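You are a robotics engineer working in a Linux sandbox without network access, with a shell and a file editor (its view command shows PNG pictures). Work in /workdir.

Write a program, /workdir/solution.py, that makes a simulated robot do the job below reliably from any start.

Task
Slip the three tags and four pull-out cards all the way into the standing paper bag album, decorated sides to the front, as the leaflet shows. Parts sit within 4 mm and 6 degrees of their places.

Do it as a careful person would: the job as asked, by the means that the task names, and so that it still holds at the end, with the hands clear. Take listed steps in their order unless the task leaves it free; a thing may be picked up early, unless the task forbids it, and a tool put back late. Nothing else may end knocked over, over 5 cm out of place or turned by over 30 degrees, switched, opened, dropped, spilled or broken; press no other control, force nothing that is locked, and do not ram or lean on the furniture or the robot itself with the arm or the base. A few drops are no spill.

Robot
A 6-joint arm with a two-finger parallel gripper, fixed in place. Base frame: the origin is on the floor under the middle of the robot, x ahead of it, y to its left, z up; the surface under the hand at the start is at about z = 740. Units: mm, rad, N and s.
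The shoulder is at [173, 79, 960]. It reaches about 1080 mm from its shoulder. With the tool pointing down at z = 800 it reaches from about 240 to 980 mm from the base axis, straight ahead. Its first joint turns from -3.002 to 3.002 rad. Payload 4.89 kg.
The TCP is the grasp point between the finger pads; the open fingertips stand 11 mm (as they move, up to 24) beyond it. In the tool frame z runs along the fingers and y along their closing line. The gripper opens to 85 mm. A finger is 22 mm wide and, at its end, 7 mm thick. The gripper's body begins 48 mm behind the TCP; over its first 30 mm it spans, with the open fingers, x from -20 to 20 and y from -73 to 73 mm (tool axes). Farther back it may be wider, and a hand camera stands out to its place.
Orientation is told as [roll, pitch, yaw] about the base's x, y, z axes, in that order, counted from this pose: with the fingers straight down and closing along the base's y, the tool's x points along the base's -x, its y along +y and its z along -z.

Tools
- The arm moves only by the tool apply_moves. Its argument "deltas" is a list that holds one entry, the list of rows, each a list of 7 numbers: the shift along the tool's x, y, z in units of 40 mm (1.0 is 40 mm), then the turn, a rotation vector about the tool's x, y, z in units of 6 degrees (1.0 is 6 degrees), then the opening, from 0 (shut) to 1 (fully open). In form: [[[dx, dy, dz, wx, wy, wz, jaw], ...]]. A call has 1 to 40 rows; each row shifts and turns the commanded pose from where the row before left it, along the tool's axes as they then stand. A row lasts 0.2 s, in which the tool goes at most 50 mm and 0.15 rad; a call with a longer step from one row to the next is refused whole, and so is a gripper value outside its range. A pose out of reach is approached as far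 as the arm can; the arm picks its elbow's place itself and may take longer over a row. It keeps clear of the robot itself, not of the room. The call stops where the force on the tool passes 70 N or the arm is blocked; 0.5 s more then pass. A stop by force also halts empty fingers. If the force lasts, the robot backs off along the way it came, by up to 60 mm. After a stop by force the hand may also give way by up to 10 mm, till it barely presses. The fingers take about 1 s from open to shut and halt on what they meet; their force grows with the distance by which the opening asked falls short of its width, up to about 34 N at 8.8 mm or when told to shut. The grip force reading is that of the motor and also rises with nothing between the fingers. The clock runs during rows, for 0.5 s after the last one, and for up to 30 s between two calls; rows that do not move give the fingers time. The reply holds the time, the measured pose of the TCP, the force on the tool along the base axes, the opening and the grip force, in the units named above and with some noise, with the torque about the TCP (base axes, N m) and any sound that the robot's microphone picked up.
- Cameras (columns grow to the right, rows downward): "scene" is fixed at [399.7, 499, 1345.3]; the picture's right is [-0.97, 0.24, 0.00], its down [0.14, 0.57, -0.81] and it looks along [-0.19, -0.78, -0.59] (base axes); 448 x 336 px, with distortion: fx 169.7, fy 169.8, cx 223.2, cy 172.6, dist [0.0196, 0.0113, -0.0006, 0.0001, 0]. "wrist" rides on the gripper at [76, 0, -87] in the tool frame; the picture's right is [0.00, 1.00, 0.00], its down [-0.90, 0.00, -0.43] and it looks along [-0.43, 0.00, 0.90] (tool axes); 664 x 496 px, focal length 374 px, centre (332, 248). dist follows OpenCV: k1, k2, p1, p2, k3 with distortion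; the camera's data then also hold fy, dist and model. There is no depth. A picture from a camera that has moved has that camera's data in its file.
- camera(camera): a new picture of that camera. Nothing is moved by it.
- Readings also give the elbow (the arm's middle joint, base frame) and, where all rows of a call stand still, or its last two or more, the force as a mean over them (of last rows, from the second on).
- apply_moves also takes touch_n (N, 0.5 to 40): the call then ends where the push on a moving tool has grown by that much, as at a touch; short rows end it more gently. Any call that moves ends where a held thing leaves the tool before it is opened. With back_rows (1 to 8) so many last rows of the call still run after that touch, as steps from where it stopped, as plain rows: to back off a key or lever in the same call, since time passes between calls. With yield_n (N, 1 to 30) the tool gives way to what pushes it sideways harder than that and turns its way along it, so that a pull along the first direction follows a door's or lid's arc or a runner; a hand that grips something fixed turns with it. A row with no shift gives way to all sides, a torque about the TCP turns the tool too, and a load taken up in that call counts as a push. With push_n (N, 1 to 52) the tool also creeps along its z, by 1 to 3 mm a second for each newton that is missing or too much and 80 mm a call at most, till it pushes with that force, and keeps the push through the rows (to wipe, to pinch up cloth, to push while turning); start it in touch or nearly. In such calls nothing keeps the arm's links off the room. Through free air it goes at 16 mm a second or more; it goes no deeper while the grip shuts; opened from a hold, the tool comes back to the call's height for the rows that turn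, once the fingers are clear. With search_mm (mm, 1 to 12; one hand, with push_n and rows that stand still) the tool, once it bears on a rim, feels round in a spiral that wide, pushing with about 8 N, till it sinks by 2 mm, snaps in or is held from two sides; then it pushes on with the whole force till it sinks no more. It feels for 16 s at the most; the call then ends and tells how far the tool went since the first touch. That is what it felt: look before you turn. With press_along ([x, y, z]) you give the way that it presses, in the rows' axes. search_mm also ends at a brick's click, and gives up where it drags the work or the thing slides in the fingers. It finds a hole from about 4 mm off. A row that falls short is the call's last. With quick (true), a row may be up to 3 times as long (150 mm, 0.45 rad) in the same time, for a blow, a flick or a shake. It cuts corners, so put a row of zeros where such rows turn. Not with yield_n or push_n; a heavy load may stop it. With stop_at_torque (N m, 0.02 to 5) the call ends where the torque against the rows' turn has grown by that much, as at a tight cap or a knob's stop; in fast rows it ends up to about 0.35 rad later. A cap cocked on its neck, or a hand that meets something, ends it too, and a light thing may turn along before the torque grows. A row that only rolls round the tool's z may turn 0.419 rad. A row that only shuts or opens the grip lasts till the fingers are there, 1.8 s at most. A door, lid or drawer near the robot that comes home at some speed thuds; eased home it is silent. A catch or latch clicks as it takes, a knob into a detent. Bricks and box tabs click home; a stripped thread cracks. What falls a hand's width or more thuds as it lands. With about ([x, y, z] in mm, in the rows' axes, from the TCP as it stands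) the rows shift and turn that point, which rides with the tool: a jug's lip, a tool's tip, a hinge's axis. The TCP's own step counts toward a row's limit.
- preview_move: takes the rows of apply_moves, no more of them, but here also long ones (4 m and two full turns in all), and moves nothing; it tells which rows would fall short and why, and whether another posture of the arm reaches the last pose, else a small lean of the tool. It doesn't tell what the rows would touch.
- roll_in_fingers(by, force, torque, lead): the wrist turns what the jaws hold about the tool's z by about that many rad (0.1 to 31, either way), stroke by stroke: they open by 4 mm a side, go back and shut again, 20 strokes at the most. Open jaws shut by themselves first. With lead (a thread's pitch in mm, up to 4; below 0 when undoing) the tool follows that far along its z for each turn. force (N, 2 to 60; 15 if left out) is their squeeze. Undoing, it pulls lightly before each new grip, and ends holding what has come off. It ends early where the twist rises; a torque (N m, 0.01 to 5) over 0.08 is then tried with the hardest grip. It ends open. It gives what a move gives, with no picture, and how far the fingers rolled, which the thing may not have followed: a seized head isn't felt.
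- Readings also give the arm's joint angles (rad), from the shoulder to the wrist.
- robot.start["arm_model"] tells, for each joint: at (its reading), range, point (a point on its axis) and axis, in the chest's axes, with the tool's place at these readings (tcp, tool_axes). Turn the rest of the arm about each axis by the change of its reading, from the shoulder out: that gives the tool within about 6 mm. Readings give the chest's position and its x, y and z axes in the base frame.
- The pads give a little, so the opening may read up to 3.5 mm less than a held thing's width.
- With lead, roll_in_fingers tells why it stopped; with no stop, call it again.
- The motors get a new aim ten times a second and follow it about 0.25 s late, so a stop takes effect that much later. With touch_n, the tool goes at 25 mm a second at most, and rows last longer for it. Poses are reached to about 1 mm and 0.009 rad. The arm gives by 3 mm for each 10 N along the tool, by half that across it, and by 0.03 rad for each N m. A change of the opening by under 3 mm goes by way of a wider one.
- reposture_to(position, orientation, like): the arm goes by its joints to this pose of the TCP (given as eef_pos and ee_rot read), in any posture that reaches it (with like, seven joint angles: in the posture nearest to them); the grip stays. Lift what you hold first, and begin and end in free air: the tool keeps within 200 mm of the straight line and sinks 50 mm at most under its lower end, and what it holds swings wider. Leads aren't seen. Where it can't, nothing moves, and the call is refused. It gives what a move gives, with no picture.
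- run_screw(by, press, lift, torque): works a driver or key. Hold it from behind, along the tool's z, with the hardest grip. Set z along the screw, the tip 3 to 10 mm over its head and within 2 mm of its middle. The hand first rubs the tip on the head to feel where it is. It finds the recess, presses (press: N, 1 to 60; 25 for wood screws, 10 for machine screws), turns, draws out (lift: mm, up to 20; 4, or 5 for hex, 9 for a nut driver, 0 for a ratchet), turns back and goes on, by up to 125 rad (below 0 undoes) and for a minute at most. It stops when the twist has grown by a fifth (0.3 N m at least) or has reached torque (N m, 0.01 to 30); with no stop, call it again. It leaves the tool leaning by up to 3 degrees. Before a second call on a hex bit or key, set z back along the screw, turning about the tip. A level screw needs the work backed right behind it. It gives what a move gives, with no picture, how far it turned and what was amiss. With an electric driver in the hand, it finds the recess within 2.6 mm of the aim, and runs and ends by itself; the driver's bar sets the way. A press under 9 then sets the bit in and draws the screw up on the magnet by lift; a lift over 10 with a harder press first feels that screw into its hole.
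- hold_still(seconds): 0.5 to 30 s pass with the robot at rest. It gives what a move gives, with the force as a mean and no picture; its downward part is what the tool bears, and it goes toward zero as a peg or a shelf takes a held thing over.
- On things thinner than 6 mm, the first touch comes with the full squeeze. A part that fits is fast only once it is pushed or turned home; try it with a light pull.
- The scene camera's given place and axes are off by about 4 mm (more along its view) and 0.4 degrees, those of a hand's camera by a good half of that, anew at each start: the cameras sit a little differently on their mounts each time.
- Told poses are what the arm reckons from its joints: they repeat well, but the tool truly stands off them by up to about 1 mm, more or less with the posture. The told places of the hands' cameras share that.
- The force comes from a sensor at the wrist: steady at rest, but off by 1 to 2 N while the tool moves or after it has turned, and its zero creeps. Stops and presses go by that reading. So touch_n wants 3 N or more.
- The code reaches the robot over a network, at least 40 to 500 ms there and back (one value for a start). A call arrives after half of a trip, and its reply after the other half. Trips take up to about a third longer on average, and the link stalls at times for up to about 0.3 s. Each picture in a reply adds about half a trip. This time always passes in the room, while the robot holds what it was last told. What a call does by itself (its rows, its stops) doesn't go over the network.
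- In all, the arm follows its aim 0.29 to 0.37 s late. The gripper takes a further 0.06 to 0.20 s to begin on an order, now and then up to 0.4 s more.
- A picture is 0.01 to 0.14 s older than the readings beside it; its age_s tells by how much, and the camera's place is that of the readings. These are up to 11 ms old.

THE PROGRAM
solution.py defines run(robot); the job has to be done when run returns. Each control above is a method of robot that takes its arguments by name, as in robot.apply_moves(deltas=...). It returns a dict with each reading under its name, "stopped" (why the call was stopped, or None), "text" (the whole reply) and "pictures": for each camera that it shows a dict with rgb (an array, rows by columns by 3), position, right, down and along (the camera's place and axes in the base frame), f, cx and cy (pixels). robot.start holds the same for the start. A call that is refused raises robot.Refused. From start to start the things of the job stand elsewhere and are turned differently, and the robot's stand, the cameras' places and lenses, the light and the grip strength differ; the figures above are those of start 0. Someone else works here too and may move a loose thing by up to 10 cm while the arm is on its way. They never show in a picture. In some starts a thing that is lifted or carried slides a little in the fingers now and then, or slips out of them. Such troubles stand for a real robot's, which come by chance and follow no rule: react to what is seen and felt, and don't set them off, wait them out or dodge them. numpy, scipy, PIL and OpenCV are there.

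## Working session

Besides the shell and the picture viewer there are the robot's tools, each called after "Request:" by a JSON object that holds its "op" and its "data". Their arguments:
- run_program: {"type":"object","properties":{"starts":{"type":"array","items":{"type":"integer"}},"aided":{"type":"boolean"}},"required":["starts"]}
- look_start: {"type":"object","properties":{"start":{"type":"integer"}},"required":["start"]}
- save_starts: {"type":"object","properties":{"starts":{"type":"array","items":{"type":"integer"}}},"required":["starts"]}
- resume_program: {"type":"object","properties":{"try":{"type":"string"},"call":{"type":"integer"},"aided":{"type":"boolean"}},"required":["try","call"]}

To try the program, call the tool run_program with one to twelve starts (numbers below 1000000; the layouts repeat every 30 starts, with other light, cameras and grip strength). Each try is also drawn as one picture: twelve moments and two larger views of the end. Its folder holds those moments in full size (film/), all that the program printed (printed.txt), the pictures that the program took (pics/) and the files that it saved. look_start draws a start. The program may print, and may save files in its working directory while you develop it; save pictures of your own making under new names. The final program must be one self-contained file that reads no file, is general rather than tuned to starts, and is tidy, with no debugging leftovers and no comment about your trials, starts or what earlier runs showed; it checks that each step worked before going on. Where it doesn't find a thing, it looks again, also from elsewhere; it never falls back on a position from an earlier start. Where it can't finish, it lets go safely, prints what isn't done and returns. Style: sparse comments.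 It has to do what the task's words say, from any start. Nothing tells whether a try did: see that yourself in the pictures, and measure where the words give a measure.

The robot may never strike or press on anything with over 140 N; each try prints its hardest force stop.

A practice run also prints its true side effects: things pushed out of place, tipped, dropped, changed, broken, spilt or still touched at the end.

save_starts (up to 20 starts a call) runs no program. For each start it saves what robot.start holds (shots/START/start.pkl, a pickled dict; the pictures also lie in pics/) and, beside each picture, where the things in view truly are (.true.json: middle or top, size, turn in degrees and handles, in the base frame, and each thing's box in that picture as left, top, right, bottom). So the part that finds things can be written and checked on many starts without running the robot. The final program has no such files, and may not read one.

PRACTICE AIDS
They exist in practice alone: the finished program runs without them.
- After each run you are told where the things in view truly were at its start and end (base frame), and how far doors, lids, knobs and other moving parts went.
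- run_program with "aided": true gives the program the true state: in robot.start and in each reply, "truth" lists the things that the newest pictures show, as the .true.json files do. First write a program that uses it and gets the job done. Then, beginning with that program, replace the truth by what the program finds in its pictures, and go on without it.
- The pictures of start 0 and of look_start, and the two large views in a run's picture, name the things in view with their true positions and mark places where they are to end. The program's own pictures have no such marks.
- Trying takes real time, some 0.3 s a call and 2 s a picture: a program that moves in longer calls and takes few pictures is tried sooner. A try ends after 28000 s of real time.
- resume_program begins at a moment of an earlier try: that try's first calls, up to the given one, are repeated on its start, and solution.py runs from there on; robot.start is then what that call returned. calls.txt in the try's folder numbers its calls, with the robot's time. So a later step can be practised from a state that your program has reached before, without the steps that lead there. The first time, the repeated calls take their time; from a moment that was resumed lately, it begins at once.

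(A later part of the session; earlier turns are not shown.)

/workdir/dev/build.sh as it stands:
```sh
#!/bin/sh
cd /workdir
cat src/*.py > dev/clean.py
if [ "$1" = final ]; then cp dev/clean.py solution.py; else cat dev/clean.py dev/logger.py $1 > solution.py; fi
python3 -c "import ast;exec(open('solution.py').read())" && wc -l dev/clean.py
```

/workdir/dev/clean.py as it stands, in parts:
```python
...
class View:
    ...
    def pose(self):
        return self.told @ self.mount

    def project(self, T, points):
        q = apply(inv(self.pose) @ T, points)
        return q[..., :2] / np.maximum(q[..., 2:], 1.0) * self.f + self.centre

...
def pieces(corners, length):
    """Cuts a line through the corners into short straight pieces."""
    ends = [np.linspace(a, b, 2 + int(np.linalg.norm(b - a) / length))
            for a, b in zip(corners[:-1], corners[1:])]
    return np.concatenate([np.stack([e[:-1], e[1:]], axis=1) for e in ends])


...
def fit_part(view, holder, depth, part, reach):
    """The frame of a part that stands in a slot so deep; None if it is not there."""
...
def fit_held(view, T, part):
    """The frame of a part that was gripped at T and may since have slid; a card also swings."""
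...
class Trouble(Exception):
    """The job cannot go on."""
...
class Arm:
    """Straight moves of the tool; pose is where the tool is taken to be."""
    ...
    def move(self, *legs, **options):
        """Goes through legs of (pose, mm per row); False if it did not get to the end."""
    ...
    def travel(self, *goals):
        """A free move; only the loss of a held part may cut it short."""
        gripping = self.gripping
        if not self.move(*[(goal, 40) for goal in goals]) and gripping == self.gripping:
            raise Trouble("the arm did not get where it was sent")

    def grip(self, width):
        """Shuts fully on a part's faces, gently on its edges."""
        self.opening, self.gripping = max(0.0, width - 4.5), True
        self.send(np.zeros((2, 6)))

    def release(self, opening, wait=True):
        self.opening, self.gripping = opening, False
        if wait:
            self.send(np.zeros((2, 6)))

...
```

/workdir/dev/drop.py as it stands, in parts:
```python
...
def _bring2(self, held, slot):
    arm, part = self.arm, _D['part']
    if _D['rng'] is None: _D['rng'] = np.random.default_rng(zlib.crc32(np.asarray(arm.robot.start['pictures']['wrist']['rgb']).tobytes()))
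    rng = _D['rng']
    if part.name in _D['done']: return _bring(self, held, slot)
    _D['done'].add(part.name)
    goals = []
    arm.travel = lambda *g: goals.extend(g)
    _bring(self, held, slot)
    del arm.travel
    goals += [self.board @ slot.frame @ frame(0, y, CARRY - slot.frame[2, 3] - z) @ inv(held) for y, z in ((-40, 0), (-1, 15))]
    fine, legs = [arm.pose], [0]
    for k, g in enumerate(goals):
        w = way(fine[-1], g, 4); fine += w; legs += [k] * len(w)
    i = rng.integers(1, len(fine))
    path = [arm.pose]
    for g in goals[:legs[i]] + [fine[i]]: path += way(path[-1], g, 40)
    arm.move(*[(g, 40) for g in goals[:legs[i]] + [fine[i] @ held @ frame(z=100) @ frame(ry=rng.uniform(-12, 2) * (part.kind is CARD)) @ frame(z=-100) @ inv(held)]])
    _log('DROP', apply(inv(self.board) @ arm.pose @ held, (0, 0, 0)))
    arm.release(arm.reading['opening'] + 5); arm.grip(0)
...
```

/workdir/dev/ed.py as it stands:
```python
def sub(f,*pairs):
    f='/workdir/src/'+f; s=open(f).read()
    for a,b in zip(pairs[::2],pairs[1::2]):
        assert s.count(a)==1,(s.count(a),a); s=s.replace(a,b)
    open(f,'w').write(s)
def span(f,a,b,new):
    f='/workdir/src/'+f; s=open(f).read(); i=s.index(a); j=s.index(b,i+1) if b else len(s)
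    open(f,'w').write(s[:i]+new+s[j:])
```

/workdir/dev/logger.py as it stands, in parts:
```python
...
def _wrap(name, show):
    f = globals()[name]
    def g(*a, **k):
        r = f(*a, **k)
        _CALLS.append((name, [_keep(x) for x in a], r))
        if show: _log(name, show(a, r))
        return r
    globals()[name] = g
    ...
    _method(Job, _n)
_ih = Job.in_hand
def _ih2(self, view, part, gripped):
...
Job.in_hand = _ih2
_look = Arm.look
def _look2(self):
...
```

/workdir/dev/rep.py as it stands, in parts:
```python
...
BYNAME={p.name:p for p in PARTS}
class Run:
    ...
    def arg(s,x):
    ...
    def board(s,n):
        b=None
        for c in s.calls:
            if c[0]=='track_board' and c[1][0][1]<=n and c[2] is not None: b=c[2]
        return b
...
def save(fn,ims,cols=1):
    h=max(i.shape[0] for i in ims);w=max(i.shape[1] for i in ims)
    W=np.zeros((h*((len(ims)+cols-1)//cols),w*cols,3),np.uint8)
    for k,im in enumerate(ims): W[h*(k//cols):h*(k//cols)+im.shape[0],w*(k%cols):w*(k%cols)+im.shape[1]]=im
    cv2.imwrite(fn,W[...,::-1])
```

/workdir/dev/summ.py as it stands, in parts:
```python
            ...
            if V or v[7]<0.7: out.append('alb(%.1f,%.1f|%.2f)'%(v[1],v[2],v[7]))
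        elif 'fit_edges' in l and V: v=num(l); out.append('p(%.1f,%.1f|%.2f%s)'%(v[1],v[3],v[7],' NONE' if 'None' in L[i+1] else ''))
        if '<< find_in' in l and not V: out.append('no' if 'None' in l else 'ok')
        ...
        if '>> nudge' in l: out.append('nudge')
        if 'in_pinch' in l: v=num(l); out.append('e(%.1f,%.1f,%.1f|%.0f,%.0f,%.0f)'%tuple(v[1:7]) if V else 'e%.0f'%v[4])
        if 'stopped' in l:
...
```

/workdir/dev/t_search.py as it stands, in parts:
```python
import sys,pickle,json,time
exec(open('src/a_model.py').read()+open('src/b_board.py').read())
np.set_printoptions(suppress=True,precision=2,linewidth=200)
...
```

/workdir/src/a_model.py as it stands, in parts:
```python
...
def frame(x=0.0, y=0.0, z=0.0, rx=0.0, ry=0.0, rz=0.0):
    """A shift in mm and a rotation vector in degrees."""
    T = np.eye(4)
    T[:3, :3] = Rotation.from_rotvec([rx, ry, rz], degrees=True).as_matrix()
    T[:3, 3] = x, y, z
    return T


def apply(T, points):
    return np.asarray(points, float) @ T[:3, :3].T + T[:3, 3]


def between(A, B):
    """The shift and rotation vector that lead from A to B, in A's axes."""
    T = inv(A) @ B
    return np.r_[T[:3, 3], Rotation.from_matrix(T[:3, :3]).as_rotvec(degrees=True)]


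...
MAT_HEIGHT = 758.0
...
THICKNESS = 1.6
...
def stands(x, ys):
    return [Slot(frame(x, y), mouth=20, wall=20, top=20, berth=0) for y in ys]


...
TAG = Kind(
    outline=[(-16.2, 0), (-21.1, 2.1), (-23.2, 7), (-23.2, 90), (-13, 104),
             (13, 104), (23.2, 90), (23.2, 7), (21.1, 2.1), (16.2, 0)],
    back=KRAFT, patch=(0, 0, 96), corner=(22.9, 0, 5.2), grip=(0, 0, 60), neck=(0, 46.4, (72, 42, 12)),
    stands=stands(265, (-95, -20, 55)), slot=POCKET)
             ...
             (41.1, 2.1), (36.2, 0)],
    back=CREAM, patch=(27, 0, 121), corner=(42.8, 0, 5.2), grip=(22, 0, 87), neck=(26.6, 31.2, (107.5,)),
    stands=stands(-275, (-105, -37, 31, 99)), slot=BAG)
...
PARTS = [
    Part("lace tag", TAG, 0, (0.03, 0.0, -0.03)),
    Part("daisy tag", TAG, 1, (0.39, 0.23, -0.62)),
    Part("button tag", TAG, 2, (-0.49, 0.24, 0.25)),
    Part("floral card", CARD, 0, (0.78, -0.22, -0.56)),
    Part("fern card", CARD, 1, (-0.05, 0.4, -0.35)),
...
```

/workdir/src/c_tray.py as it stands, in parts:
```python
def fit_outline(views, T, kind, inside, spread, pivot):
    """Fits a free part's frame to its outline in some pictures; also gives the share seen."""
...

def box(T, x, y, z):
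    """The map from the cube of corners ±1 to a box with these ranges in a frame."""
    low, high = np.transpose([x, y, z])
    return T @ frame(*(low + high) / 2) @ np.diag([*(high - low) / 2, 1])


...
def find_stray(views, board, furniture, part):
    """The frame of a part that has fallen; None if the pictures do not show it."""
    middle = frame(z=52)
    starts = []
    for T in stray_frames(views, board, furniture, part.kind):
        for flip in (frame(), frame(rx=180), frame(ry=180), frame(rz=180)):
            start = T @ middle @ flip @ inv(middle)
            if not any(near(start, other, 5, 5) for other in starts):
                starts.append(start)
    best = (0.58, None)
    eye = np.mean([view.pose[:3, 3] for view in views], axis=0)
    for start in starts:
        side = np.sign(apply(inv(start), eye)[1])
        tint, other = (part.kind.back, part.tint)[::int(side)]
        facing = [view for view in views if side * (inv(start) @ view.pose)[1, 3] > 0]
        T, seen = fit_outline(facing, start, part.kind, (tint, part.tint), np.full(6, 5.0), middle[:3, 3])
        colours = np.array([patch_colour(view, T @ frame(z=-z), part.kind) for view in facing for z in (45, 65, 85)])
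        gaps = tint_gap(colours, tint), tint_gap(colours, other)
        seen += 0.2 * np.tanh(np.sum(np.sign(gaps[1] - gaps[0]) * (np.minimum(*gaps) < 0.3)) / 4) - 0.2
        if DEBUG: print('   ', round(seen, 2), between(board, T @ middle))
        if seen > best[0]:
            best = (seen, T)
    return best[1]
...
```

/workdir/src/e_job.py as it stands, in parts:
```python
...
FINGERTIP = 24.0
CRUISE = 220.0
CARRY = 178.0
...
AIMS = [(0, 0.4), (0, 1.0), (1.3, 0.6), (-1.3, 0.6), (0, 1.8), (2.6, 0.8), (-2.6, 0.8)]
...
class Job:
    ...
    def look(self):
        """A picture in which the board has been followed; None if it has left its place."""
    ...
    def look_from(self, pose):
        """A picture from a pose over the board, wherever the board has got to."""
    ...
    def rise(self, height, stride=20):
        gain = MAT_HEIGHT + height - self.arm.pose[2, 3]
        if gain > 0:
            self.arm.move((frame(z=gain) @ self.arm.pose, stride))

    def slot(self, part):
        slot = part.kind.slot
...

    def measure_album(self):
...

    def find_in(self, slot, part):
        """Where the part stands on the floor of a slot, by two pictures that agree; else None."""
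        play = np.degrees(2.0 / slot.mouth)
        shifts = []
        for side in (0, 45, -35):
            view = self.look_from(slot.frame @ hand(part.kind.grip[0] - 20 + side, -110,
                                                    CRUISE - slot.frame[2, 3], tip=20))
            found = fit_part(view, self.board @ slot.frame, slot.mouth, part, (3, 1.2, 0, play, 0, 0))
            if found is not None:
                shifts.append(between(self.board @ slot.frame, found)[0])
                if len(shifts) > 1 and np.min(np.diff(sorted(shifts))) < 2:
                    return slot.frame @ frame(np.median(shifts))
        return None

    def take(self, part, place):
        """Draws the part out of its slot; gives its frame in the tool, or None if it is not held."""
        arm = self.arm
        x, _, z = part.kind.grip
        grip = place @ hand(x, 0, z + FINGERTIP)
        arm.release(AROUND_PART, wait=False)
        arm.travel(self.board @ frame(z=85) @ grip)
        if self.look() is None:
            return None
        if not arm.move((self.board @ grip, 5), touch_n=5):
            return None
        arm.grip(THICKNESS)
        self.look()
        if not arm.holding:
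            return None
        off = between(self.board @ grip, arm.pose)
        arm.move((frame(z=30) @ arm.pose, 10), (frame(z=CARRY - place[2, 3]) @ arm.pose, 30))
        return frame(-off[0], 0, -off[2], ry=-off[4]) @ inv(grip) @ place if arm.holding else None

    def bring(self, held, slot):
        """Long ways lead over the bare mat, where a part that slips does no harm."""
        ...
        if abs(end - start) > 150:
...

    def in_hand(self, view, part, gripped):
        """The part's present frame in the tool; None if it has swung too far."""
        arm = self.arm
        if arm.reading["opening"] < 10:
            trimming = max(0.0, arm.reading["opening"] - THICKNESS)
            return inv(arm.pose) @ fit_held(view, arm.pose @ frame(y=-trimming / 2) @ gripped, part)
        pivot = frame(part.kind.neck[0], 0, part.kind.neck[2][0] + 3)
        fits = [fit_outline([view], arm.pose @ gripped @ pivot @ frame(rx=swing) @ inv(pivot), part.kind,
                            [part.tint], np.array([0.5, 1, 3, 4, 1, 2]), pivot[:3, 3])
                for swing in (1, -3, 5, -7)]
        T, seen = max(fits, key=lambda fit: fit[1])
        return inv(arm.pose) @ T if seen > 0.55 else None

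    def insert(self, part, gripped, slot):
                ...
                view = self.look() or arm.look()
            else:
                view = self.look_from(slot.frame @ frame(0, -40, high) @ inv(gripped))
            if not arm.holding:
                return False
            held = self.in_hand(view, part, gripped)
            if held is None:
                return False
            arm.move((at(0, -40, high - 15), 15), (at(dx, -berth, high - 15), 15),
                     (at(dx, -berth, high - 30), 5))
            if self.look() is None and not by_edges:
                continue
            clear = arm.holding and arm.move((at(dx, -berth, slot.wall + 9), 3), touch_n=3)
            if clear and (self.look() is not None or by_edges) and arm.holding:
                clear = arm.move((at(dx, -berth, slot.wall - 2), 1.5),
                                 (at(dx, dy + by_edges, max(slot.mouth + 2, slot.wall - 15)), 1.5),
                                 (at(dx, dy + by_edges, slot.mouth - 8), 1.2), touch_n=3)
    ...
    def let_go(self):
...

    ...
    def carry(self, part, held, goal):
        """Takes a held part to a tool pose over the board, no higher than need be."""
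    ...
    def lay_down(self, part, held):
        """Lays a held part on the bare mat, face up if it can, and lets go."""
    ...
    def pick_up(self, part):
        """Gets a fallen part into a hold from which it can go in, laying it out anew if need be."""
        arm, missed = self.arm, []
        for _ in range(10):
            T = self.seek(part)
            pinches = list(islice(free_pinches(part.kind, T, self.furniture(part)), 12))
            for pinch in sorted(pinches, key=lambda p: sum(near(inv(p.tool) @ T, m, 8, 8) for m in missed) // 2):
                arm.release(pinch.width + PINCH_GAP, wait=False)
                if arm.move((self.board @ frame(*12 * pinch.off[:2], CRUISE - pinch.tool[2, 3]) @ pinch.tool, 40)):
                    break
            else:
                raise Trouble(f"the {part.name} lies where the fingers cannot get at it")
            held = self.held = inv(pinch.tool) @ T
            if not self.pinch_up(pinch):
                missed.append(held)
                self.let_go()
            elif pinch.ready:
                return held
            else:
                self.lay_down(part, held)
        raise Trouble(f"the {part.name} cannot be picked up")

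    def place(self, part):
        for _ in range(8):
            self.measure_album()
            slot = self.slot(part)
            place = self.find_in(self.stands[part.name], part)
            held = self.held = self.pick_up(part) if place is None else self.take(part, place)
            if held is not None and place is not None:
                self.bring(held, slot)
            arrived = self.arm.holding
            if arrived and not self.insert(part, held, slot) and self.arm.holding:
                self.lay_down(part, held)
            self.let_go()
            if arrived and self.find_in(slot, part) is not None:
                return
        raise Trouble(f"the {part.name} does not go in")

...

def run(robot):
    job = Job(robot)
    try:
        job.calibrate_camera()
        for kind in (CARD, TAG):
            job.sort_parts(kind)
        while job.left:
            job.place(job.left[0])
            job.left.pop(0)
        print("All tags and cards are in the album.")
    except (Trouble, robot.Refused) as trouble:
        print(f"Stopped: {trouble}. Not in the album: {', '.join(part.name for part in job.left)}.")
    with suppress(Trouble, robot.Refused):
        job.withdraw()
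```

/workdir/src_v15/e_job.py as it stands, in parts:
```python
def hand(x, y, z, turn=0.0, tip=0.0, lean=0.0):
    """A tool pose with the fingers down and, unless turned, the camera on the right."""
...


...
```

```bash
cd /workdir && cat > /tmp/e.py <<'E'
exec(open('/workdir/dev/ed.py').read())
span('e_job.py','    def in_hand(','            arm.move((at(0, -40, high - 15), 15)','''    def in_grip(self, part, gripped, above):
        """The present frame in the tool of a part held by its faces; None if it is gone."""
        arm = self.arm
        view = self.look_from(above @ frame(y=-40) @ inv(gripped))
        if not arm.holding:
            return None
        trimming = max(0.0, arm.reading["opening"] - THICKNESS)
        return inv(arm.pose) @ fit_held(view, arm.pose @ frame(y=-trimming / 2) @ gripped, part)

    def in_pinch(self, part, gripped, above):
        """The same for a part held by its edges, which is seen against several backgrounds."""
        arm, views = self.arm, []
        self.carry(part, gripped, above @ frame(y=-160) @ inv(gripped))
        for y in (-160, -100, -40):
            arm.travel(self.board @ above @ frame(y=y) @ inv(gripped))
            views.append(self.look() or arm.look())
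            views[-1].told = inv(arm.pose) @ views[-1].told
        return fit_pinched(views, gripped, part) if arm.holding else None

    def insert(self, part, gripped, slot):
        """Lowers the held part into a slot as far as the fingers allow; False if it does not go in."""
        arm = self.arm
        high = CARRY - slot.frame[2, 3]
        by_edges = arm.reading["opening"] > 10
        berth, top = (max(slot.berth, 1.5), slot.top + 20) if by_edges else (slot.berth, slot.top + 2.5)

        def at(x, y, z):
            return self.board @ slot.frame @ frame(x, y, z) @ inv(held)

        for dx, dy in AIMS:
            held = (self.in_pinch if by_edges else self.in_grip)(part, gripped, slot.frame @ frame(z=high))
            if held is None:
                return False
''')
span('e_job.py','    def find_in(','    def take(','''    def find_in(self, slot, part, far=110):
        """Where the part stands on the floor of a slot, by two pictures that agree; else None.

        With every other picture taken from far, they also tell its height.
        """
        play = np.degrees(2.0 / slot.mouth)
        tops = [], []
        for i, (side, away) in enumerate([(0, 110), (45, far), (-35, 110), (-10, far)]):
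            view = self.look_from(slot.frame @ hand(part.kind.grip[0] - 20 + side, -away,
                                                    CRUISE - slot.frame[2, 3], tip=10 + away / 11))
            found = fit_part(view, self.board @ slot.frame, slot.mouth, part, (3, 1.2, 0, play, 0, 0))
            if found is not None:
                top = apply(inv(self.board @ slot.frame) @ found, part.kind.patch) - part.kind.patch
                for other in tops[1 - i % 2]:
                    if abs(top[0] - other[0]) < 2 and abs(top[1] - other[1]) < 2.5:
                        return slot.frame @ frame((top[0] + other[0]) / 2)
                tops[i % 2].append(top)
        return None

''')
sub('e_job.py','self.find_in(slot, part) is not None','self.find_in(slot, part, far=220) is not None')
sub('a_model.py','patch=(27, 0, 121)','patch=(27, 0, 113)')
sub('c_tray.py','''def box(T, x, y, z):''','''def fit_pinched(views, T, part):
    """The frame of a part that was pinched at T and may since have swung; None if it is not seen."""
    x, _, heights = part.kind.neck
    pivot = frame(x, 0, heights[0] + 3)
    fits = [fit_outline(views, T @ pivot @ frame(rx=swing) @ inv(pivot), part.kind, [part.tint],
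                        np.array([0.5, 1, 3, 4, 1, 2]), pivot[:3, 3]) for swing in range(-12, 16, 3)]
    T, seen = max(fits, key=lambda fit: fit[1])
    return T if seen > 0.55 else None


def box(T, x, y, z):''','for z in (45, 65, 85)','for z in (40, 60, 80)')
E
python3 /tmp/e.py; python3 - <<'E'
s=open('/workdir/dev/logger.py').read()
i=s.index('_ih = Job.in_hand'); j=s.index('_look = Arm.look')
s=s[:i]+"_wrap('fit_pinched', lambda a, r: np.full(6, 99.) if r is None else between(a[1], r))\n"+s[j:]
open('/workdir/dev/logger.py','w').write(s)
s=open('/workdir/dev/summ.py').read().replace("'in_pinch' in l","'fit_pinched' in l").replace("'p(%.1f,%.1f|%.2f%s)'%(v[1],v[3],","'p(%.1f,%.1f|%.2f%s)'%(v[1],v[2]-v[4]*1.85,")
open('/workdir/dev/summ.py','w').write(s)
open('/workdir/dev/resume.py','w').write('''
# ---- development: skip the parts that are in already ----
_R = dict(skip=True)
_place = Job.place
def _place2(self, part):
    if _R['skip']:
        if part is PARTS[0]: self.measure_album()
        if self.find_in(self.slot(part), part, 220) is not None: return
    _R['skip'] = False
    _place(self, part)
    raise Trouble('one part is enough')
Job.place = _place2
_fb = Job.calibrate_camera
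def _fb2(self):
    self.rise(350); self.arm.release(85); _fb(self)
Job.calibrate_camera = _fb2
''')
E
dev/build.sh dev/resume.py; tail -2 runs/021_start18/calls.txt
```

```text
1125 dev/clean.py
304 602.5 s camera
305 605.1 s apply_moves
```

Request:
{"op": "resume_program", "data": {"try": "021_start18", "call": 305, "aided": true}}

```text
start 18: the program ran to its end; ended at 746 s after 87 calls; force stops 0; side effects: none; picture: runs/022_start18/film.png
truly, at the start (base frame, mm): floral pull-out middle [661.0, 105.0, 823.0], turned -90.0 degrees; fern pull-out middle [525.0, 105.0, 823.0], turned -90.0 degrees; dotted pull-out middle [729.0, 105.0, 823.0], turned -90.0 degrees; striped pull-out middle [593.0, 105.0, 823.0], turned -90.0 degrees; lace bookmark middle [533.0, -435.0, 810.0], turned -90.0 degrees; daisy bookmark middle [683.0, -435.0, 810.0], turned -90.0 degrees; button bookmark middle [609.0, -435.0, 810.0], turned -90.0 degrees; cloth middle [624.0, 333.0, 746.0], its own corners [[486.0, 435.0, 743.0], [485.0, 228.0, 745.0], [775.0, 253.0, 741.0], [762.0, 391.0, 741.0]], 59% lying open
truly, at the end (base frame, mm): fern pull-out middle [686.0, -120.0, 827.0], turned -108.0 degrees; dotted pull-out middle [685.0, -221.0, 827.0], turned -72.0 degrees; striped pull-out middle [762.0, -363.0, 759.0], turned -107.0 degrees; lace bookmark middle [672.0, -6.0, 842.0], turned -72.0 degrees; daisy bookmark middle [684.0, -100.0, 842.0], turned -108.0 degrees; button bookmark middle [672.0, -204.0, 842.0], turned -72.0 degrees; zigzag bag album middle [683.0, -170.0, 816.0], turned -90.0 degrees; album pocket leaflet middle [914.0, -191.0, 873.0], turned -90.0 degrees; pocket project board middle [630.0, -170.0, 759.0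], turned -90.0 degrees
Stopped: the arm did not get where it was sent. Not in the album: striped card.
```

Request:
{"op": "resume_program", "data": {"try": "020_start3", "call": 417, "aided": true}}

```text
start 3: the program ran to its end; ended at 1247 s after 133 calls; force stops 0; side effects: none; picture: runs/023_start3/film.png
truly, at the start (base frame, mm): floral pull-out middle [661.0, 205.0, 823.0], turned -90.0 degrees; fern pull-out middle [525.0, 205.0, 823.0], turned -90.0 degrees; dotted pull-out middle [729.0, 205.0, 823.0], turned -90.0 degrees; striped pull-out middle [593.0, 205.0, 823.0], turned -90.0 degrees; lace bookmark middle [533.0, -335.0, 810.0], turned -90.0 degrees; daisy bookmark middle [684.0, -335.0, 810.0], turned -90.0 degrees; button bookmark middle [609.0, -335.0, 810.0], turned -90.0 degrees; zigzag bag album middle [683.0, -70.0, 816.0], turned -90.0 degrees; pocket project board middle [630.0, -70.0, 759.0], turned -90.0 degrees; album pocket leaflet middle [913.0, -101.0, 873.0], turned -89.0 degrees
truly, at the end (base frame, mm): floral pull-out middle [661.0, 205.0, 823.0], turned -90.0 degrees; fern pull-out middle [525.0, 205.0, 823.0], turned -90.0 degrees; dotted pull-out middle [729.0, 205.0, 823.0], turned -90.0 degrees; striped pull-out middle [593.0, 205.0, 823.0], turned -90.0 degrees; lace bookmark middle [673.0, 96.0, 842.0], turned -72.0 degrees; daisy bookmark middle [685.0, 1.0, 842.0], turned -108.0 degrees; button bookmark middle [673.0, -104.0, 842.0], turned -71.0 degrees; zigzag bag album middle [683.0, -70.0, 816.0], turned -90.0 degrees; pocket project board middle [630.0, -70.0, 759.0], turned -90.0 degrees
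Stopped: one part is enough. Not in the album: button tag, floral card, fern card, dotted card, striped card.
```

```bash
cd /workdir; python3 dev/summ.py 'runs/02[23]_*' -v | cut -c1-700
```

```text
runs/022_start18 alb(0.0,0.0|0.88) p(0.8,-3.6|0.95) p(1.3,-5.6|0.86) p(0.6,-2.4|1.00) p(0.3,-0.1|1.00) p(-0.5,-2.1|0.91) p(-0.2,-1.6|1.00) p(1.1,-0.1|0.93) p(1.2,-0.2|1.00) p(-0.9,-0.3|0.86) p(-1.5,1.4|1.00) p(0.2,1.3|0.79) p(0.9,0.2|0.93) p(1.6,-0.6|0.86 NONE) p(2.5,-4.5|0.86 NONE) p(-0.2,-2.9|0.64 NONE) p(1.3,-4.5|0.79 NONE) 
  stri: alb(0.5,0.1|0.88) p(0.9,-8.2|0.21 NONE) p(-1.6,-8.1|0.19 NONE) p(1.2,-7.0|0.19 NONE) p(1.1,-7.8|0.19 NONE) #37[155,61 DOWN t79 a-114] T134 got lay lay
runs/023_start3 alb(-0.2,0.0|1.00) p(0.1,-0.6|0.95) p(0.3,-2.6|0.95) p(-0.1,-2.4|1.00) p(-0.7,0.6|1.00) p(-3.4,3.7|0.00 NONE) p(-3.6,4.0|0.00 NONE) p(-3.3,3.7|0.00 NONE) p(-3.5,4.0|0.00 NONE) 
  butt: alb(-0.2,0.0|1.00) p(1.3,2.0|0.46 NONE) p(3.0,-9.3|0.25 NONE) p(0.4,8.4|0.46 NONE) p(3.1,8.3|0.43 NONE) #29[238,-57 up t17 a22] got lay #36[-126,-81 up t2 a-41] got lay #43[-130,-80 up t2 a-1] got e(-0.1,0.0,-2.0|1,-0,1) p(1.2,-1.9|1.00) p(1.5,-1.9|1.00)
```

```bash
cd /workdir && cat > dev/seat.py <<'E'
exec(open('/workdir/dev/rep.py').read())
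for d in sorted(sum([glob.glob(a) for a in sys.argv[1:]],[])):
    r=Run(d); out=[]; last=None
    for c in r.calls:
        if c[0]=='fit_part' and c[1][2]>30:
            p=BYNAME[c[1][3][1]]
            if p is not last: out.append('\n  '+p.name[:4]); last=p
            out.append('None' if c[2] is None else '%s'%(apply(inv(c[1][1])@c[2],p.kind.patch)-p.kind.patch)[:2].round(1))
    print(d,' '.join(out))
E
python3 dev/seat.py 'runs/02[23]_*'; grep -A40 find_stray runs/022_start18/log.txt | cut -c1-230
```

```text
runs/022_start18 
  lace [ 0.8 -3.3] [ 1.3 -5.2] 
  dais [ 0.6 -2.1] [ 0.3 -0. ] 
  butt [-0.5 -1.8] [-0.2 -1.5] 
  flor [ 1.1 -0.1] [ 1.2 -0.3] 
  fern [-0.9 -0.4] [-1.5  1.4] 
  dott [0.2 1.3] [0.9 0.2] 
  stri None None None None
runs/023_start3 
  lace [ 0.1 -0.6] [ 0.3 -2.4] 
  dais [-0.1 -2. ] [-0.7  0.4] 
  butt None None None None [ 1.2 -1.7] [ 1.5 -1.8]
 716.8 #37 find_stray ('striped card', array([155.04,  61.09,  59.09]), 'DOWN', 'tilt', 79, 'top', -114)
 729.2 #37 move 8 {} [704.4, -354.8, 978.6] F [0.7, -0.7, 1.0] T [0.02, -0.01, -0.07] open 42.1 [] 
 729.2 #37 >> pinch_up
 733.7 #37 move 19 {'touch_n': 5} [705.4, -355.4, 894.2] F [0.5, 0.2, 0.3] T [-0.03, 0.04, 0.04] open 42.1 [] 
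 733.7 #38 look off [-0.12 -0.73 -1.51 -0.07 -0.29 -0.19]
 737.0 #38 move 16 {'touch_n': 3} [693.1, -351.6, 891.7] F [1.2, -0.5, 0.7] T [0.08, 0.09, -0.04] open 42.1 ['stopped in row 13: the force on the tool changed by as much as was ask'] 
 739.1 #38 move 2 {} [693.8, -351.1, 892.2] F [0.7, 0.1, 3.2] T [0.02, 0.06, -0.03] open 31.0 [] 
 740.6 #38 move 4 {} [704.5, -354.4, 893.4] F [-0.5, 0.3, 1.7] T [-0.03, 0.04, -0.03] open 31.0 [] 
 740.6 #38 << pinch_up True
 740.6 #38 >> lay_down striped card
 742.2 #38 move 30 {} [703.9, -353.7, 1026.0] F [0.1, -0.3, 0.0] T [0.03, 0.0, -0.04] open 31.0 ['out of reach, approached as far as the arm can: row 4 (row 4: joint 3 '] 
 742.2 #38 >> lay_down striped card
 743.2 #38 move 27 {} [703.0, -353.1, 1030.4] F [-0.3, -0.4, 0.7] T [0.03, -0.1, -0.04] open 31.0 ['out of reach, approached as far as the arm can: row 1 (row 1: joint 3 '] 
 744.5 #38 move 2 {} [703.0, -353.1, 1030.4] F [-0.1, -0.3, 1.2] T [0.03, -0.1, -0.03] open 38.5 ['heard: thud'] 
 746.0 #38 move 5 {} [701.2, -351.8, 1039.6] F [0.0, 0.0, -0.5] T [0.01, 0.04, -0.02] open 85.3 ['out of reach, approached as far as the arm can: row 1 (row 1: joint 3 '] 
```

View /workdir/runs/022_start18/film.png

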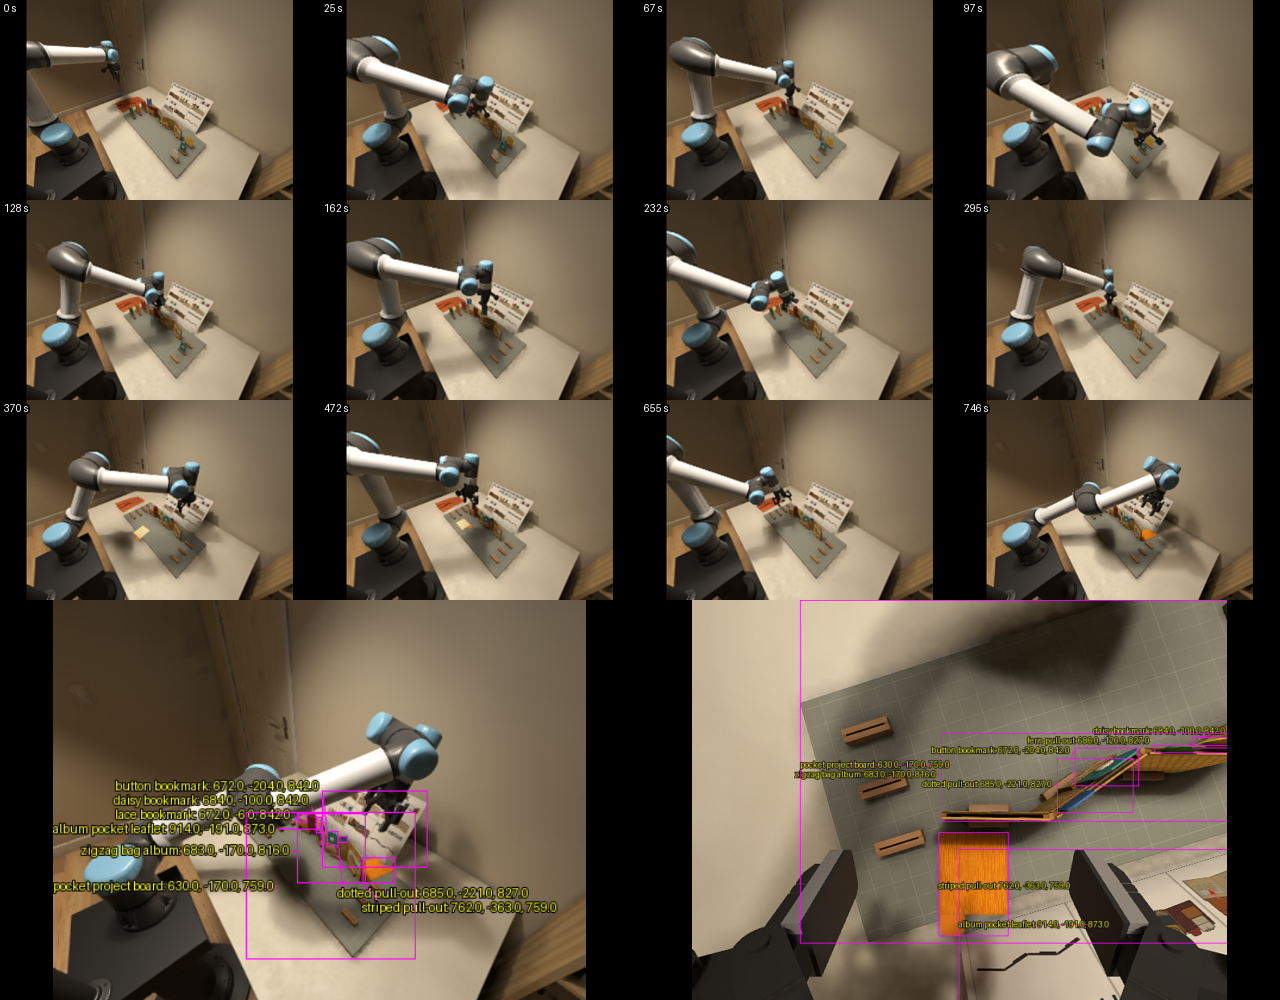

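```bash
cd /workdir && python3 dev/summ.py 'runs/021_start8' 'runs/021_start3[06]' 'runs/021_start43' | tr -d '\n' | sed 's/runs/\nruns/g; s/ ok//g'; cat > /tmp/e.py <<'E'
exec(open('/workdir/dev/ed.py').read())
sub('e_job.py','abs(top[1] - other[1]) < 2.5','abs(top[1] - other[1]) < 4',
'''                if arm.move((self.board @ frame(*12 * pinch.off[:2], CRUISE - pinch.tool[2, 3]) @ pinch.tool, 40)):
''','''                above = frame(*12 * pinch.off[:2], max(170, CRUISE - pinch.tool[2, 3])) @ pinch.tool
                if arm.move((self.board @ above, 40)):
''')
span('e_job.py','    def place(','def run(robot)','''    def press_home(self, part, slot):
        """Pushes a part that may have stuck on its way down with the shut fingertips."""
        top = max(z for _, z in part.kind.outline)
        tool = self.board @ slot.frame @ hand(part.kind.patch[0], 0, top + FINGERTIP, -90)
        self.arm.release(0, wait=False)
        self.arm.travel(frame(z=75) @ tool)
        self.arm.move((frame(z=0.5) @ tool, 3), touch_n=4)
        self.let_go()

    def place(self, part):
        arm = self.arm
        for _ in range(8):
            self.measure_album()
            slot = self.slot(part)
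            place = self.find_in(self.stands[part.name], part)
            self.held = self.pick_up(part) if place is None else self.take(part, place)
            if self.held is None:
                self.let_go()
                continue
            if place is not None:
                self.bring(self.held, slot)
            if not arm.holding:
                self.let_go()
                continue
            inserted = self.insert(part, self.held, slot)
            if arm.holding and not inserted:
                self.lay_down(part, self.held)
                continue
            self.let_go()
            if self.seated(part):
                return
            if inserted:
                self.press_home(part, slot)
                if self.seated(part):
                    return
        raise Trouble(f"the {part.name} does not go in")

    def withdraw(self):
        """Puts down what may still be in the hand and gets clear."""
        arm = self.arm
        if arm.holding:
            with suppress(Trouble):
                self.lay_down(self.left[0], self.held)
        if arm.holding:
            arm.move((frame(z=MAT_HEIGHT + FINGERTIP - arm.pose[2, 3]) @ arm.pose, 4), touch_n=3)
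        self.let_go()
        self.rise(350)


''')
sub('e_job.py','''    def take(self''','''    def seated(self, part):
        return self.find_in(self.slot(part), part, far=220) is not None

    def take(self''')
E
python3 /tmp/e.py; sed -i "s/if part.name in _D\['done'\]: return/if part.name in _D['done'] or (part.kind is TAG and rng.random() > 0.25): return/" dev/drop.py; dev/build.sh dev/drop.py
```

```text
runs/021_start8   lace: h(0,-0.4,-4)   dais: h(-0,0.1,1)   butt: h(0,0.4,-4)   flor: h(-1,0.4,0)   fern: h(-0,0.4,0)   dott: h(-0,0.4,0)   stri: h(3,0.3,-0)
runs/021_start30   lace: h(0,-0.6,-6)   dais: h(0,-0.1,-0)   butt: h(0,0.1,-2)   flor: h(-1,-0.1,0)   fern: h(1,-0.2,-0)   dott: h(1,-0.1,-0)   stri: h(-0,-0.1,0)
runs/021_start36   lace: h(0,-0.8,-2)   dais: h(0,0.2,-0)   butt: h(0,0.1,-0)   flor: h(-1,0.1,0)   fern: h(0,0.1,-0)   dott: h(0,0.1,-0)   stri: h(-0,0.1,0)
runs/021_start43   lace: h(0,-1.1,-1)   dais: h(-0,-0.1,1)   butt: h(-0,-0.2,-0)   flor: h(-1,-0.1,0)   fern: h(1,-0.1,-0)   dott: h(1,-0.1,-0)   stri: h(-1,-0.1,0)1152 dev/clean.py
```

Request:
{"op": "run_program", "data": {"starts": [31,32,33,34,35,37,39,41], "aided": true}}

```text
start 31: the program ran to its end; ended at 300 s after 168 calls; force stops 0; side effects: none; picture: runs/024_start31/film.png
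truly, at the start (base frame, mm): floral pull-out middle [661.0, 205.0, 823.0], turned -90.0 degrees; fern pull-out middle [525.0, 205.0, 823.0], turned -90.0 degrees; dotted pull-out middle [729.0, 205.0, 823.0], turned -90.0 degrees; striped pull-out middle [593.0, 205.0, 823.0], turned -90.0 degrees; lace bookmark middle [533.0, -335.0, 810.0], turned -90.0 degrees; daisy bookmark middle [683.0, -335.0, 810.0], turned -90.0 degrees; button bookmark middle [609.0, -335.0, 810.0], turned -90.0 degrees; zigzag bag album middle [683.0, -70.0, 816.0], turned -90.0 degrees; pocket project board middle [630.0, -70.0, 759.0], turned -90.0 degrees; album pocket leaflet middle [910.0, -96.0, 873.0], turned -91.0 degrees
truly, at the end (base frame, mm): floral pull-out middle [698.0, 352.0, 742.0], turned 71.0 degrees; fern pull-out middle [525.0, 205.0, 823.0], turned -90.0 degrees; dotted pull-out middle [729.0, 205.0, 823.0], turned -90.0 degrees; striped pull-out middle [593.0, 205.0, 823.0], turned -90.0 degrees; lace bookmark middle [673.0, 94.0, 842.0], turned -72.0 degrees; daisy bookmark middle [684.0, 0.0, 842.0], turned -108.0 degrees; button bookmark middle [672.0, -103.0, 842.0], turned -72.0 degrees; zigzag bag album middle [683.0, -70.0, 816.0], turned -90.0 degrees; pocket project board middle [630.0, -70.0, 759.0], turned -90.0 degrees
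Stopped: the floral card is nowhere to be seen. Not in the album: floral card, fern card, dotted card, striped card.

start 32: the program ran to its end; ended at 1298 s after 651 calls; force stops 0; side effects: none; picture: runs/024_start32/film.png
truly, at the start (base frame, mm): floral pull-out middle [711.0, 155.0, 823.0], turned -90.0 degrees; fern pull-out middle [575.0, 155.0, 823.0], turned -90.0 degrees; dotted pull-out middle [779.0, 155.0, 823.0], turned -90.0 degrees; striped pull-out middle [643.0, 155.0, 823.0], turned -90.0 degrees; lace bookmark middle [583.0, -385.0, 810.0], turned -90.0 degrees; daisy bookmark middle [734.0, -385.0, 810.0], turned -90.0 degrees; button bookmark middle [659.0, -385.0, 810.0], turned -90.0 degrees
truly, at the end (base frame, mm): floral pull-out middle [735.0, 27.0, 827.0], turned -72.0 degrees; fern pull-out middle [736.0, -70.0, 827.0], turned -108.0 degrees; dotted pull-out middle [735.0, -171.0, 827.0], turned -72.0 degrees; striped pull-out middle [735.0, -269.0, 827.0], turned -107.0 degrees; lace bookmark middle [723.0, 45.0, 842.0], turned -72.0 degrees; daisy bookmark middle [736.0, -50.0, 842.0], turned -108.0 degrees; button bookmark middle [722.0, -155.0, 842.0], turned -72.0 degrees; zigzag bag album middle [733.0, -120.0, 816.0], turned -90.0 degrees; pocket project board middle [680.0, -120.0, 759.0], turned -90.0 degrees
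All tags and cards are in the album.

start 33: the program ran to its end; ended at 461 s after 226 calls; force stops 0; side effects: none; picture: runs/024_start33/film.png
truly, at the start (base frame, mm): floral pull-out middle [661.0, 205.0, 823.0], turned -90.0 degrees; fern pull-out middle [525.0, 205.0, 823.0], turned -90.0 degrees; dotted pull-out middle [729.0, 205.0, 823.0], turned -90.0 degrees; striped pull-out middle [593.0, 205.0, 823.0], turned -90.0 degrees; lace bookmark middle [533.0, -335.0, 810.0], turned -90.0 degrees; daisy bookmark middle [684.0, -335.0, 810.0], turned -90.0 degrees; button bookmark middle [609.0, -335.0, 810.0], turned -90.0 degrees; zigzag bag album middle [683.0, -70.0, 816.0], turned -90.0 degrees; pocket project board middle [630.0, -70.0, 759.0], turned -90.0 degrees
truly, at the end (base frame, mm): floral pull-out middle [666.0, 26.0, 801.0], turned 179.0 degrees; fern pull-out middle [525.0, 205.0, 823.0], turned -90.0 degrees; dotted pull-out middle [729.0, 205.0, 823.0], turned -90.0 degrees; striped pull-out middle [593.0, 205.0, 823.0], turned -90.0 degrees; lace bookmark middle [673.0, 96.0, 842.0], turned -72.0 degrees; daisy bookmark middle [685.0, 0.0, 842.0], turned -108.0 degrees; button bookmark middle [672.0, -105.0, 842.0], turned -72.0 degrees; zigzag bag album middle [683.0, -70.0, 816.0], turned -90.0 degrees; pocket project board middle [630.0, -70.0, 759.0], turned -90.0 degrees
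Stopped: the floral card lies where the fingers cannot get at it. Not in the album: floral card, fern card, dotted card, striped card.

start 34: the program ran to its end; ended at 597 s after 275 calls; force stops 0; side effects: none; picture: runs/024_start34/film.png
truly, at the start (base frame, mm): floral pull-out middle [761.0, 155.0, 823.0], turned -90.0 degrees; fern pull-out middle [625.0, 155.0, 823.0], turned -90.0 degrees; dotted pull-out middle [829.0, 155.0, 823.0], turned -90.0 degrees; striped pull-out middle [693.0, 155.0, 823.0], turned -90.0 degrees; lace bookmark middle [633.0, -385.0, 810.0], turned -90.0 degrees; daisy bookmark middle [784.0, -385.0, 810.0], turned -90.0 degrees; button bookmark middle [709.0, -385.0, 810.0], turned -90.0 degrees; zigzag bag album middle [783.0, -120.0, 816.0], turned -90.0 degrees; pocket project board middle [730.0, -120.0, 759.0], turned -90.0 degrees
truly, at the end (base frame, mm): floral pull-out middle [761.0, 155.0, 823.0], turned -90.0 degrees; fern pull-out middle [625.0, 155.0, 823.0], turned -90.0 degrees; dotted pull-out middle [829.0, 155.0, 823.0], turned -90.0 degrees; striped pull-out middle [693.0, 155.0, 823.0], turned -90.0 degrees; lace bookmark middle [779.0, 48.0, 843.0], turned -72.0 degrees; daisy bookmark middle [783.0, -385.0, 810.0], turned -90.0 degrees; button bookmark middle [709.0, -385.0, 810.0], turned -90.0 degrees; zigzag bag album middle [783.0, -120.0, 816.0], turned -90.0 degrees; album pocket leaflet middle [1025.0, -52.0, 873.0], turned -90.0 degrees; pocket project board middle [730.0, -120.0, 759.0], turned -90.0 degrees
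Stopped: the arm did not get where it was sent. Not in the album: lace tag, daisy tag, button tag, floral card, fern card, dotted card, striped card.

start 35: the program ran to its end; ended at 767 s after 353 calls; force stops 0; side effects: none; picture: runs/024_start35/film.png
truly, at the start (base frame, mm): floral pull-out middle [661.0, 205.0, 823.0], turned -90.0 degrees; fern pull-out middle [525.0, 205.0, 823.0], turned -90.0 degrees; dotted pull-out middle [729.0, 205.0, 823.0], turned -90.0 degrees; striped pull-out middle [593.0, 205.0, 823.0], turned -90.0 degrees; lace bookmark middle [533.0, -335.0, 810.0], turned -90.0 degrees; daisy bookmark middle [683.0, -335.0, 810.0], turned -90.0 degrees; button bookmark middle [609.0, -335.0, 810.0], turned -90.0 degrees; zigzag bag album middle [683.0, -70.0, 816.0], turned -90.0 degrees; pocket project board middle [630.0, -70.0, 759.0], turned -90.0 degrees
truly, at the end (base frame, mm): floral pull-out middle [685.0, 78.0, 827.0], turned -72.0 degrees; fern pull-out middle [688.0, -5.0, 900.0], turned -110.0 degrees; dotted pull-out middle [729.0, 205.0, 823.0], turned -90.0 degrees; striped pull-out middle [593.0, 205.0, 823.0], turned -90.0 degrees; lace bookmark middle [673.0, 96.0, 842.0], turned -72.0 degrees; daisy bookmark middle [685.0, 1.0, 842.0], turned -108.0 degrees; button bookmark middle [672.0, -102.0, 842.0], turned -72.0 degrees; zigzag bag album middle [683.0, -70.0, 816.0], turned -90.0 degrees; pocket project board middle [630.0, -70.0, 759.0], turned -90.0 degrees
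Stopped: the fern card is nowhere to be seen. Not in the album: fern card, dotted card, striped card.

start 37: the program ran to its end; ended at 554 s after 290 calls; force stops 0; side effects: none; picture: runs/024_start37/film.png
truly, at the start (base frame, mm): floral pull-out middle [711.0, 155.0, 823.0], turned -90.0 degrees; fern pull-out middle [575.0, 155.0, 823.0], turned -90.0 degrees; dotted pull-out middle [779.0, 155.0, 823.0], turned -90.0 degrees; striped pull-out middle [643.0, 155.0, 823.0], turned -90.0 degrees; lace bookmark middle [583.0, -385.0, 810.0], turned -90.0 degrees; daisy bookmark middle [734.0, -385.0, 810.0], turned -90.0 degrees; button bookmark middle [659.0, -385.0, 810.0], turned -90.0 degrees; zigzag bag album middle [733.0, -120.0, 816.0], turned -90.0 degrees; pocket project board middle [680.0, -120.0, 759.0], turned -90.0 degrees
truly, at the end (base frame, mm): floral pull-out middle [632.0, 281.0, 751.0], turned 146.0 degrees; fern pull-out middle [575.0, 155.0, 823.0], turned -90.0 degrees; dotted pull-out middle [779.0, 155.0, 823.0], turned -90.0 degrees; striped pull-out middle [643.0, 155.0, 823.0], turned -90.0 degrees; lace bookmark middle [723.0, 46.0, 842.0], turned -72.0 degrees; daisy bookmark middle [735.0, -49.0, 842.0], turned -108.0 degrees; button bookmark middle [723.0, -152.0, 842.0], turned -72.0 degrees; zigzag bag album middle [733.0, -120.0, 816.0], turned -90.0 degrees; pocket project board middle [680.0, -120.0, 759.0], turned -90.0 degrees
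Stopped: the floral card is nowhere to be seen. Not in the album: floral card, fern card, dotted card, striped card.

start 39: the program ran to its end; ended at 276 s after 145 calls; force stops 0; side effects: none; picture: runs/024_start39/film.png
truly, at the start (base frame, mm): floral pull-out middle [661.0, 205.0, 823.0], turned -90.0 degrees; fern pull-out middle [525.0, 205.0, 823.0], turned -90.0 degrees; dotted pull-out middle [729.0, 205.0, 823.0], turned -90.0 degrees; striped pull-out middle [593.0, 205.0, 823.0], turned -90.0 degrees; lace bookmark middle [533.0, -335.0, 810.0], turned -90.0 degrees; daisy bookmark middle [683.0, -335.0, 810.0], turned -90.0 degrees; button bookmark middle [609.0, -335.0, 810.0], turned -90.0 degrees; zigzag bag album middle [683.0, -70.0, 816.0], turned -90.0 degrees; pocket project board middle [630.0, -70.0, 759.0], turned -90.0 degrees
truly, at the end (base frame, mm): floral pull-out middle [666.0, 55.0, 801.0], turned -175.0 degrees; fern pull-out middle [525.0, 205.0, 823.0], turned -90.0 degrees; dotted pull-out middle [729.0, 205.0, 823.0], turned -90.0 degrees; striped pull-out middle [593.0, 205.0, 823.0], turned -90.0 degrees; lace bookmark middle [672.0, 95.0, 842.0], turned -72.0 degrees; daisy bookmark middle [684.0, -1.0, 842.0], turned -108.0 degrees; button bookmark middle [673.0, -104.0, 842.0], turned -72.0 degrees; zigzag bag album middle [683.0, -70.0, 816.0], turned -90.0 degrees; pocket project board middle [630.0, -70.0, 759.0], turned -90.0 degrees
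Stopped: the floral card lies where the fingers cannot get at it. Not in the album: floral card, fern card, dotted card, striped card.

start 41: the program ran to its end; ended at 834 s after 352 calls; force stops 0; side effects: none; picture: runs/024_start41/film.png
truly, at the start (base frame, mm): floral pull-out middle [711.0, 255.0, 823.0], turned -90.0 degrees; fern pull-out middle [575.0, 255.0, 823.0], turned -90.0 degrees; dotted pull-out middle [779.0, 255.0, 823.0], turned -90.0 degrees; striped pull-out middle [643.0, 255.0, 823.0], turned -90.0 degrees; lace bookmark middle [583.0, -285.0, 810.0], turned -90.0 degrees; daisy bookmark middle [734.0, -285.0, 810.0], turned -90.0 degrees; button bookmark middle [659.0, -285.0, 810.0], turned -90.0 degrees; zigzag bag album middle [733.0, -20.0, 816.0], turned -90.0 degrees
truly, at the end (base frame, mm): floral pull-out middle [735.0, 131.0, 827.0], turned -72.0 degrees; fern pull-out middle [735.0, 31.0, 827.0], turned -108.0 degrees; dotted pull-out middle [677.0, 117.0, 770.0], turned -91.0 degrees; striped pull-out middle [643.0, 255.0, 823.0], turned -90.0 degrees; lace bookmark middle [679.0, 54.0, 760.0], turned -173.0 degrees; daisy bookmark middle [735.0, 50.0, 842.0], turned -108.0 degrees; button bookmark middle [723.0, -54.0, 842.0], turned -72.0 degrees; zigzag bag album middle [733.0, -20.0, 816.0], turned -90.0 degrees; pocket project board middle [680.0, -20.0, 759.0], turned -90.0 degrees
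Stopped: the dotted card lies where the fingers cannot get at it. Not in the album: dotted card, striped card.
```

```bash
cd /workdir; python3 dev/summ.py 'runs/024_*' -q | sed -E 's/#[0-9]+\[-(1[0-4]|9)[0-9],-[78][0-9] (up|DOWN) t[0-3] a-?[0-3]\]/R\2/g' | cut -c1-500
```

```text
runs/024_start31 
  flor: ok DROP(-234,29) no LOST#58 LOST#64 LOST#70
runs/024_start32 
  butt: ok DROP(185,-71) no #47[185,-121 DOWN t1 a-90] got lay RDOWN got lay Rup got e1 ok 
  flor: ok DROP(-193,25) no #86[-197,30 up t83 a128] got e6 ok 
  fern: ok DROP(-56,-4) no #111[-48,21 up t68 a75] got e0 ok 
  dott: ok DROP(59,12) no #136[55,28 up t70 a107] got e1 T236 e0 T236 e-1 T235 e-1 T234 e-3 T235 e-4 T234 e-5 T234 lay no Rup got e-1 T237 e-1 T236 e-3 T236 e-4 ok 
  stri: ok DROP(152,12) no #223[228,-55 DOWN t16 a-22] got lay RDOWN got lay T101 Rup got e1 ok
runs/024_start33 
  lace: ok DROP(-68,-80) no #25[-66,-117 DOWN t1 a-90] got lay RDOWN got lay T69 Rup got e0 ok 
  flor: ok DROP(-206,26) slip no #86[-108,36 up t83 a-1]
runs/024_start34 
  lace: ok DROP(250,-93) no #25[251,-126 DOWN t17 a-90] got lay RDOWN got lay Rup got e2 T165 e-4 T205 e99 lay no Rup got e1 T166 e-4 T204 e-5 no no no LOST#100 LOST#106
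runs/024_start35 
  butt: ok DROP(39,26) no #47[57,-27 DOWN t2 a-72] got lay RDOWN got lay Rup got e2 ok 
  flor: ok DROP(-162,20) slip no #86[-161,20 DOWN t89 a-48] got lay Rup got e1 ok 
  fern: ok DROP(-41,51) no #118[393,-151 up t83 a145] MISS LOST#125 LOST#131 LOST#137
runs/024_start37 
  butt: ok DROP(261,-23) no #48[262,34 up t1 a91] got lay Rup got SLIP86 no no Rup got e2 ok 
  flor: ok DROP(-219,29) no #99[-408,-28 up t67 a29] MISS LOST#106 LOST#112 LOST#118
runs/024_start39 
  flor: ok DROP(-227,28) no #58[-138,34 up t87 a5]
runs/024_start41 
  flor: ok DROP(-147,36) no #58[-147,42 up t83 a110] got lay Rup got e0 ok 
  fern: ok DROP(-163,-82) slip no #90[-143,-149 DOWN t1 a-79] got lay RDOWN got lay LOST#104 Rup got e1 ok 
  dott: ok DROP(-143,-80) slip no #135[-137,-14 up t9 a89]
```

```bash
cd /workdir && cat > dev/case.py <<'E'
# usage: case.py run:n ...  -> the survey views in which the part shows, with the fit
exec(open('/workdir/dev/rep.py').read())
ims=[]
for s in sys.argv[1:]:
    d,n=s.split(':'); n=int(n); r=Run('runs/'+d.replace('_','_start'))
    c=[c for c in r.calls if c[0]=='find_stray' and c[1][0][-1][1]==n][0]
    a=[r.arg(x) for x in c[1]]; T=c[2]; part=a[3]; B=r.board(n)
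    ts=[t for v in a[0] for t in v.d['truth'] if t['name'][:4]==part.name[:4]]
    P=apply(inv(B),ts[0]['centre']); print(s,part.name,P.round(),{k:ts[0].get(k) for k in('yaw','tilt','foot_top_z')},None if T is None else apply(T,(0,0,52 if part.kind is TAG else 65)).round())
    e=pieces(np.insert(part.kind.outline+part.kind.outline[:1],1,0,axis=1),7)
    vs=sorted(a[0],key=lambda v:np.abs((v.project(np.eye(4),P)-v.centre)/v.centre).max())[:4]
    for v in vs:
        c=v.project(np.eye(4),P); k=1.5; lo=c-105
        im=cv2.warpAffine((255*(v.rgb/255)**0.7).astype(np.uint8),np.array([[k,0,-k*lo[0]],[0,k,-k*lo[1]]]),(315,315),flags=cv2.INTER_CUBIC)
        if T is not None:
            for q in v.project(T,e[:,0]): cv2.circle(im,tuple(np.rint((q-lo)*k).astype(int).tolist()),1,(0,255,255),-1)
        cv2.putText(im,d+' '+str(v.n),(3,14),0,0.5,(255,0,255),1); ims.append(im)
save('/tmp/o.png',ims,4)
E
python3 dev/case.py 024_33:86 024_39:58 024_35:118 024_41:58
```

```text
024_33:86 floral card [-96.  36.  43.] {'yaw': 179.0, 'tilt': 83, 'foot_top_z': [758.0, 845.0]} [-95.  36.  45.]
024_39:58 floral card [-125.   35.   42.] {'yaw': -175.0, 'tilt': 87, 'foot_top_z': [758.0, 845.0]} [-125.   35.   45.]
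024_35:118 fern card [-65.  58. 142.] {'yaw': -110.0, 'tilt': 92, 'foot_top_z': [823.0, 977.0]} [ 383. -144.   52.]
024_41:58 floral card [-149.   43.   65.] {'yaw': -72.0, 'tilt': 83, 'foot_top_z': [758.0, 887.0]} [-148.   43.   65.]
```

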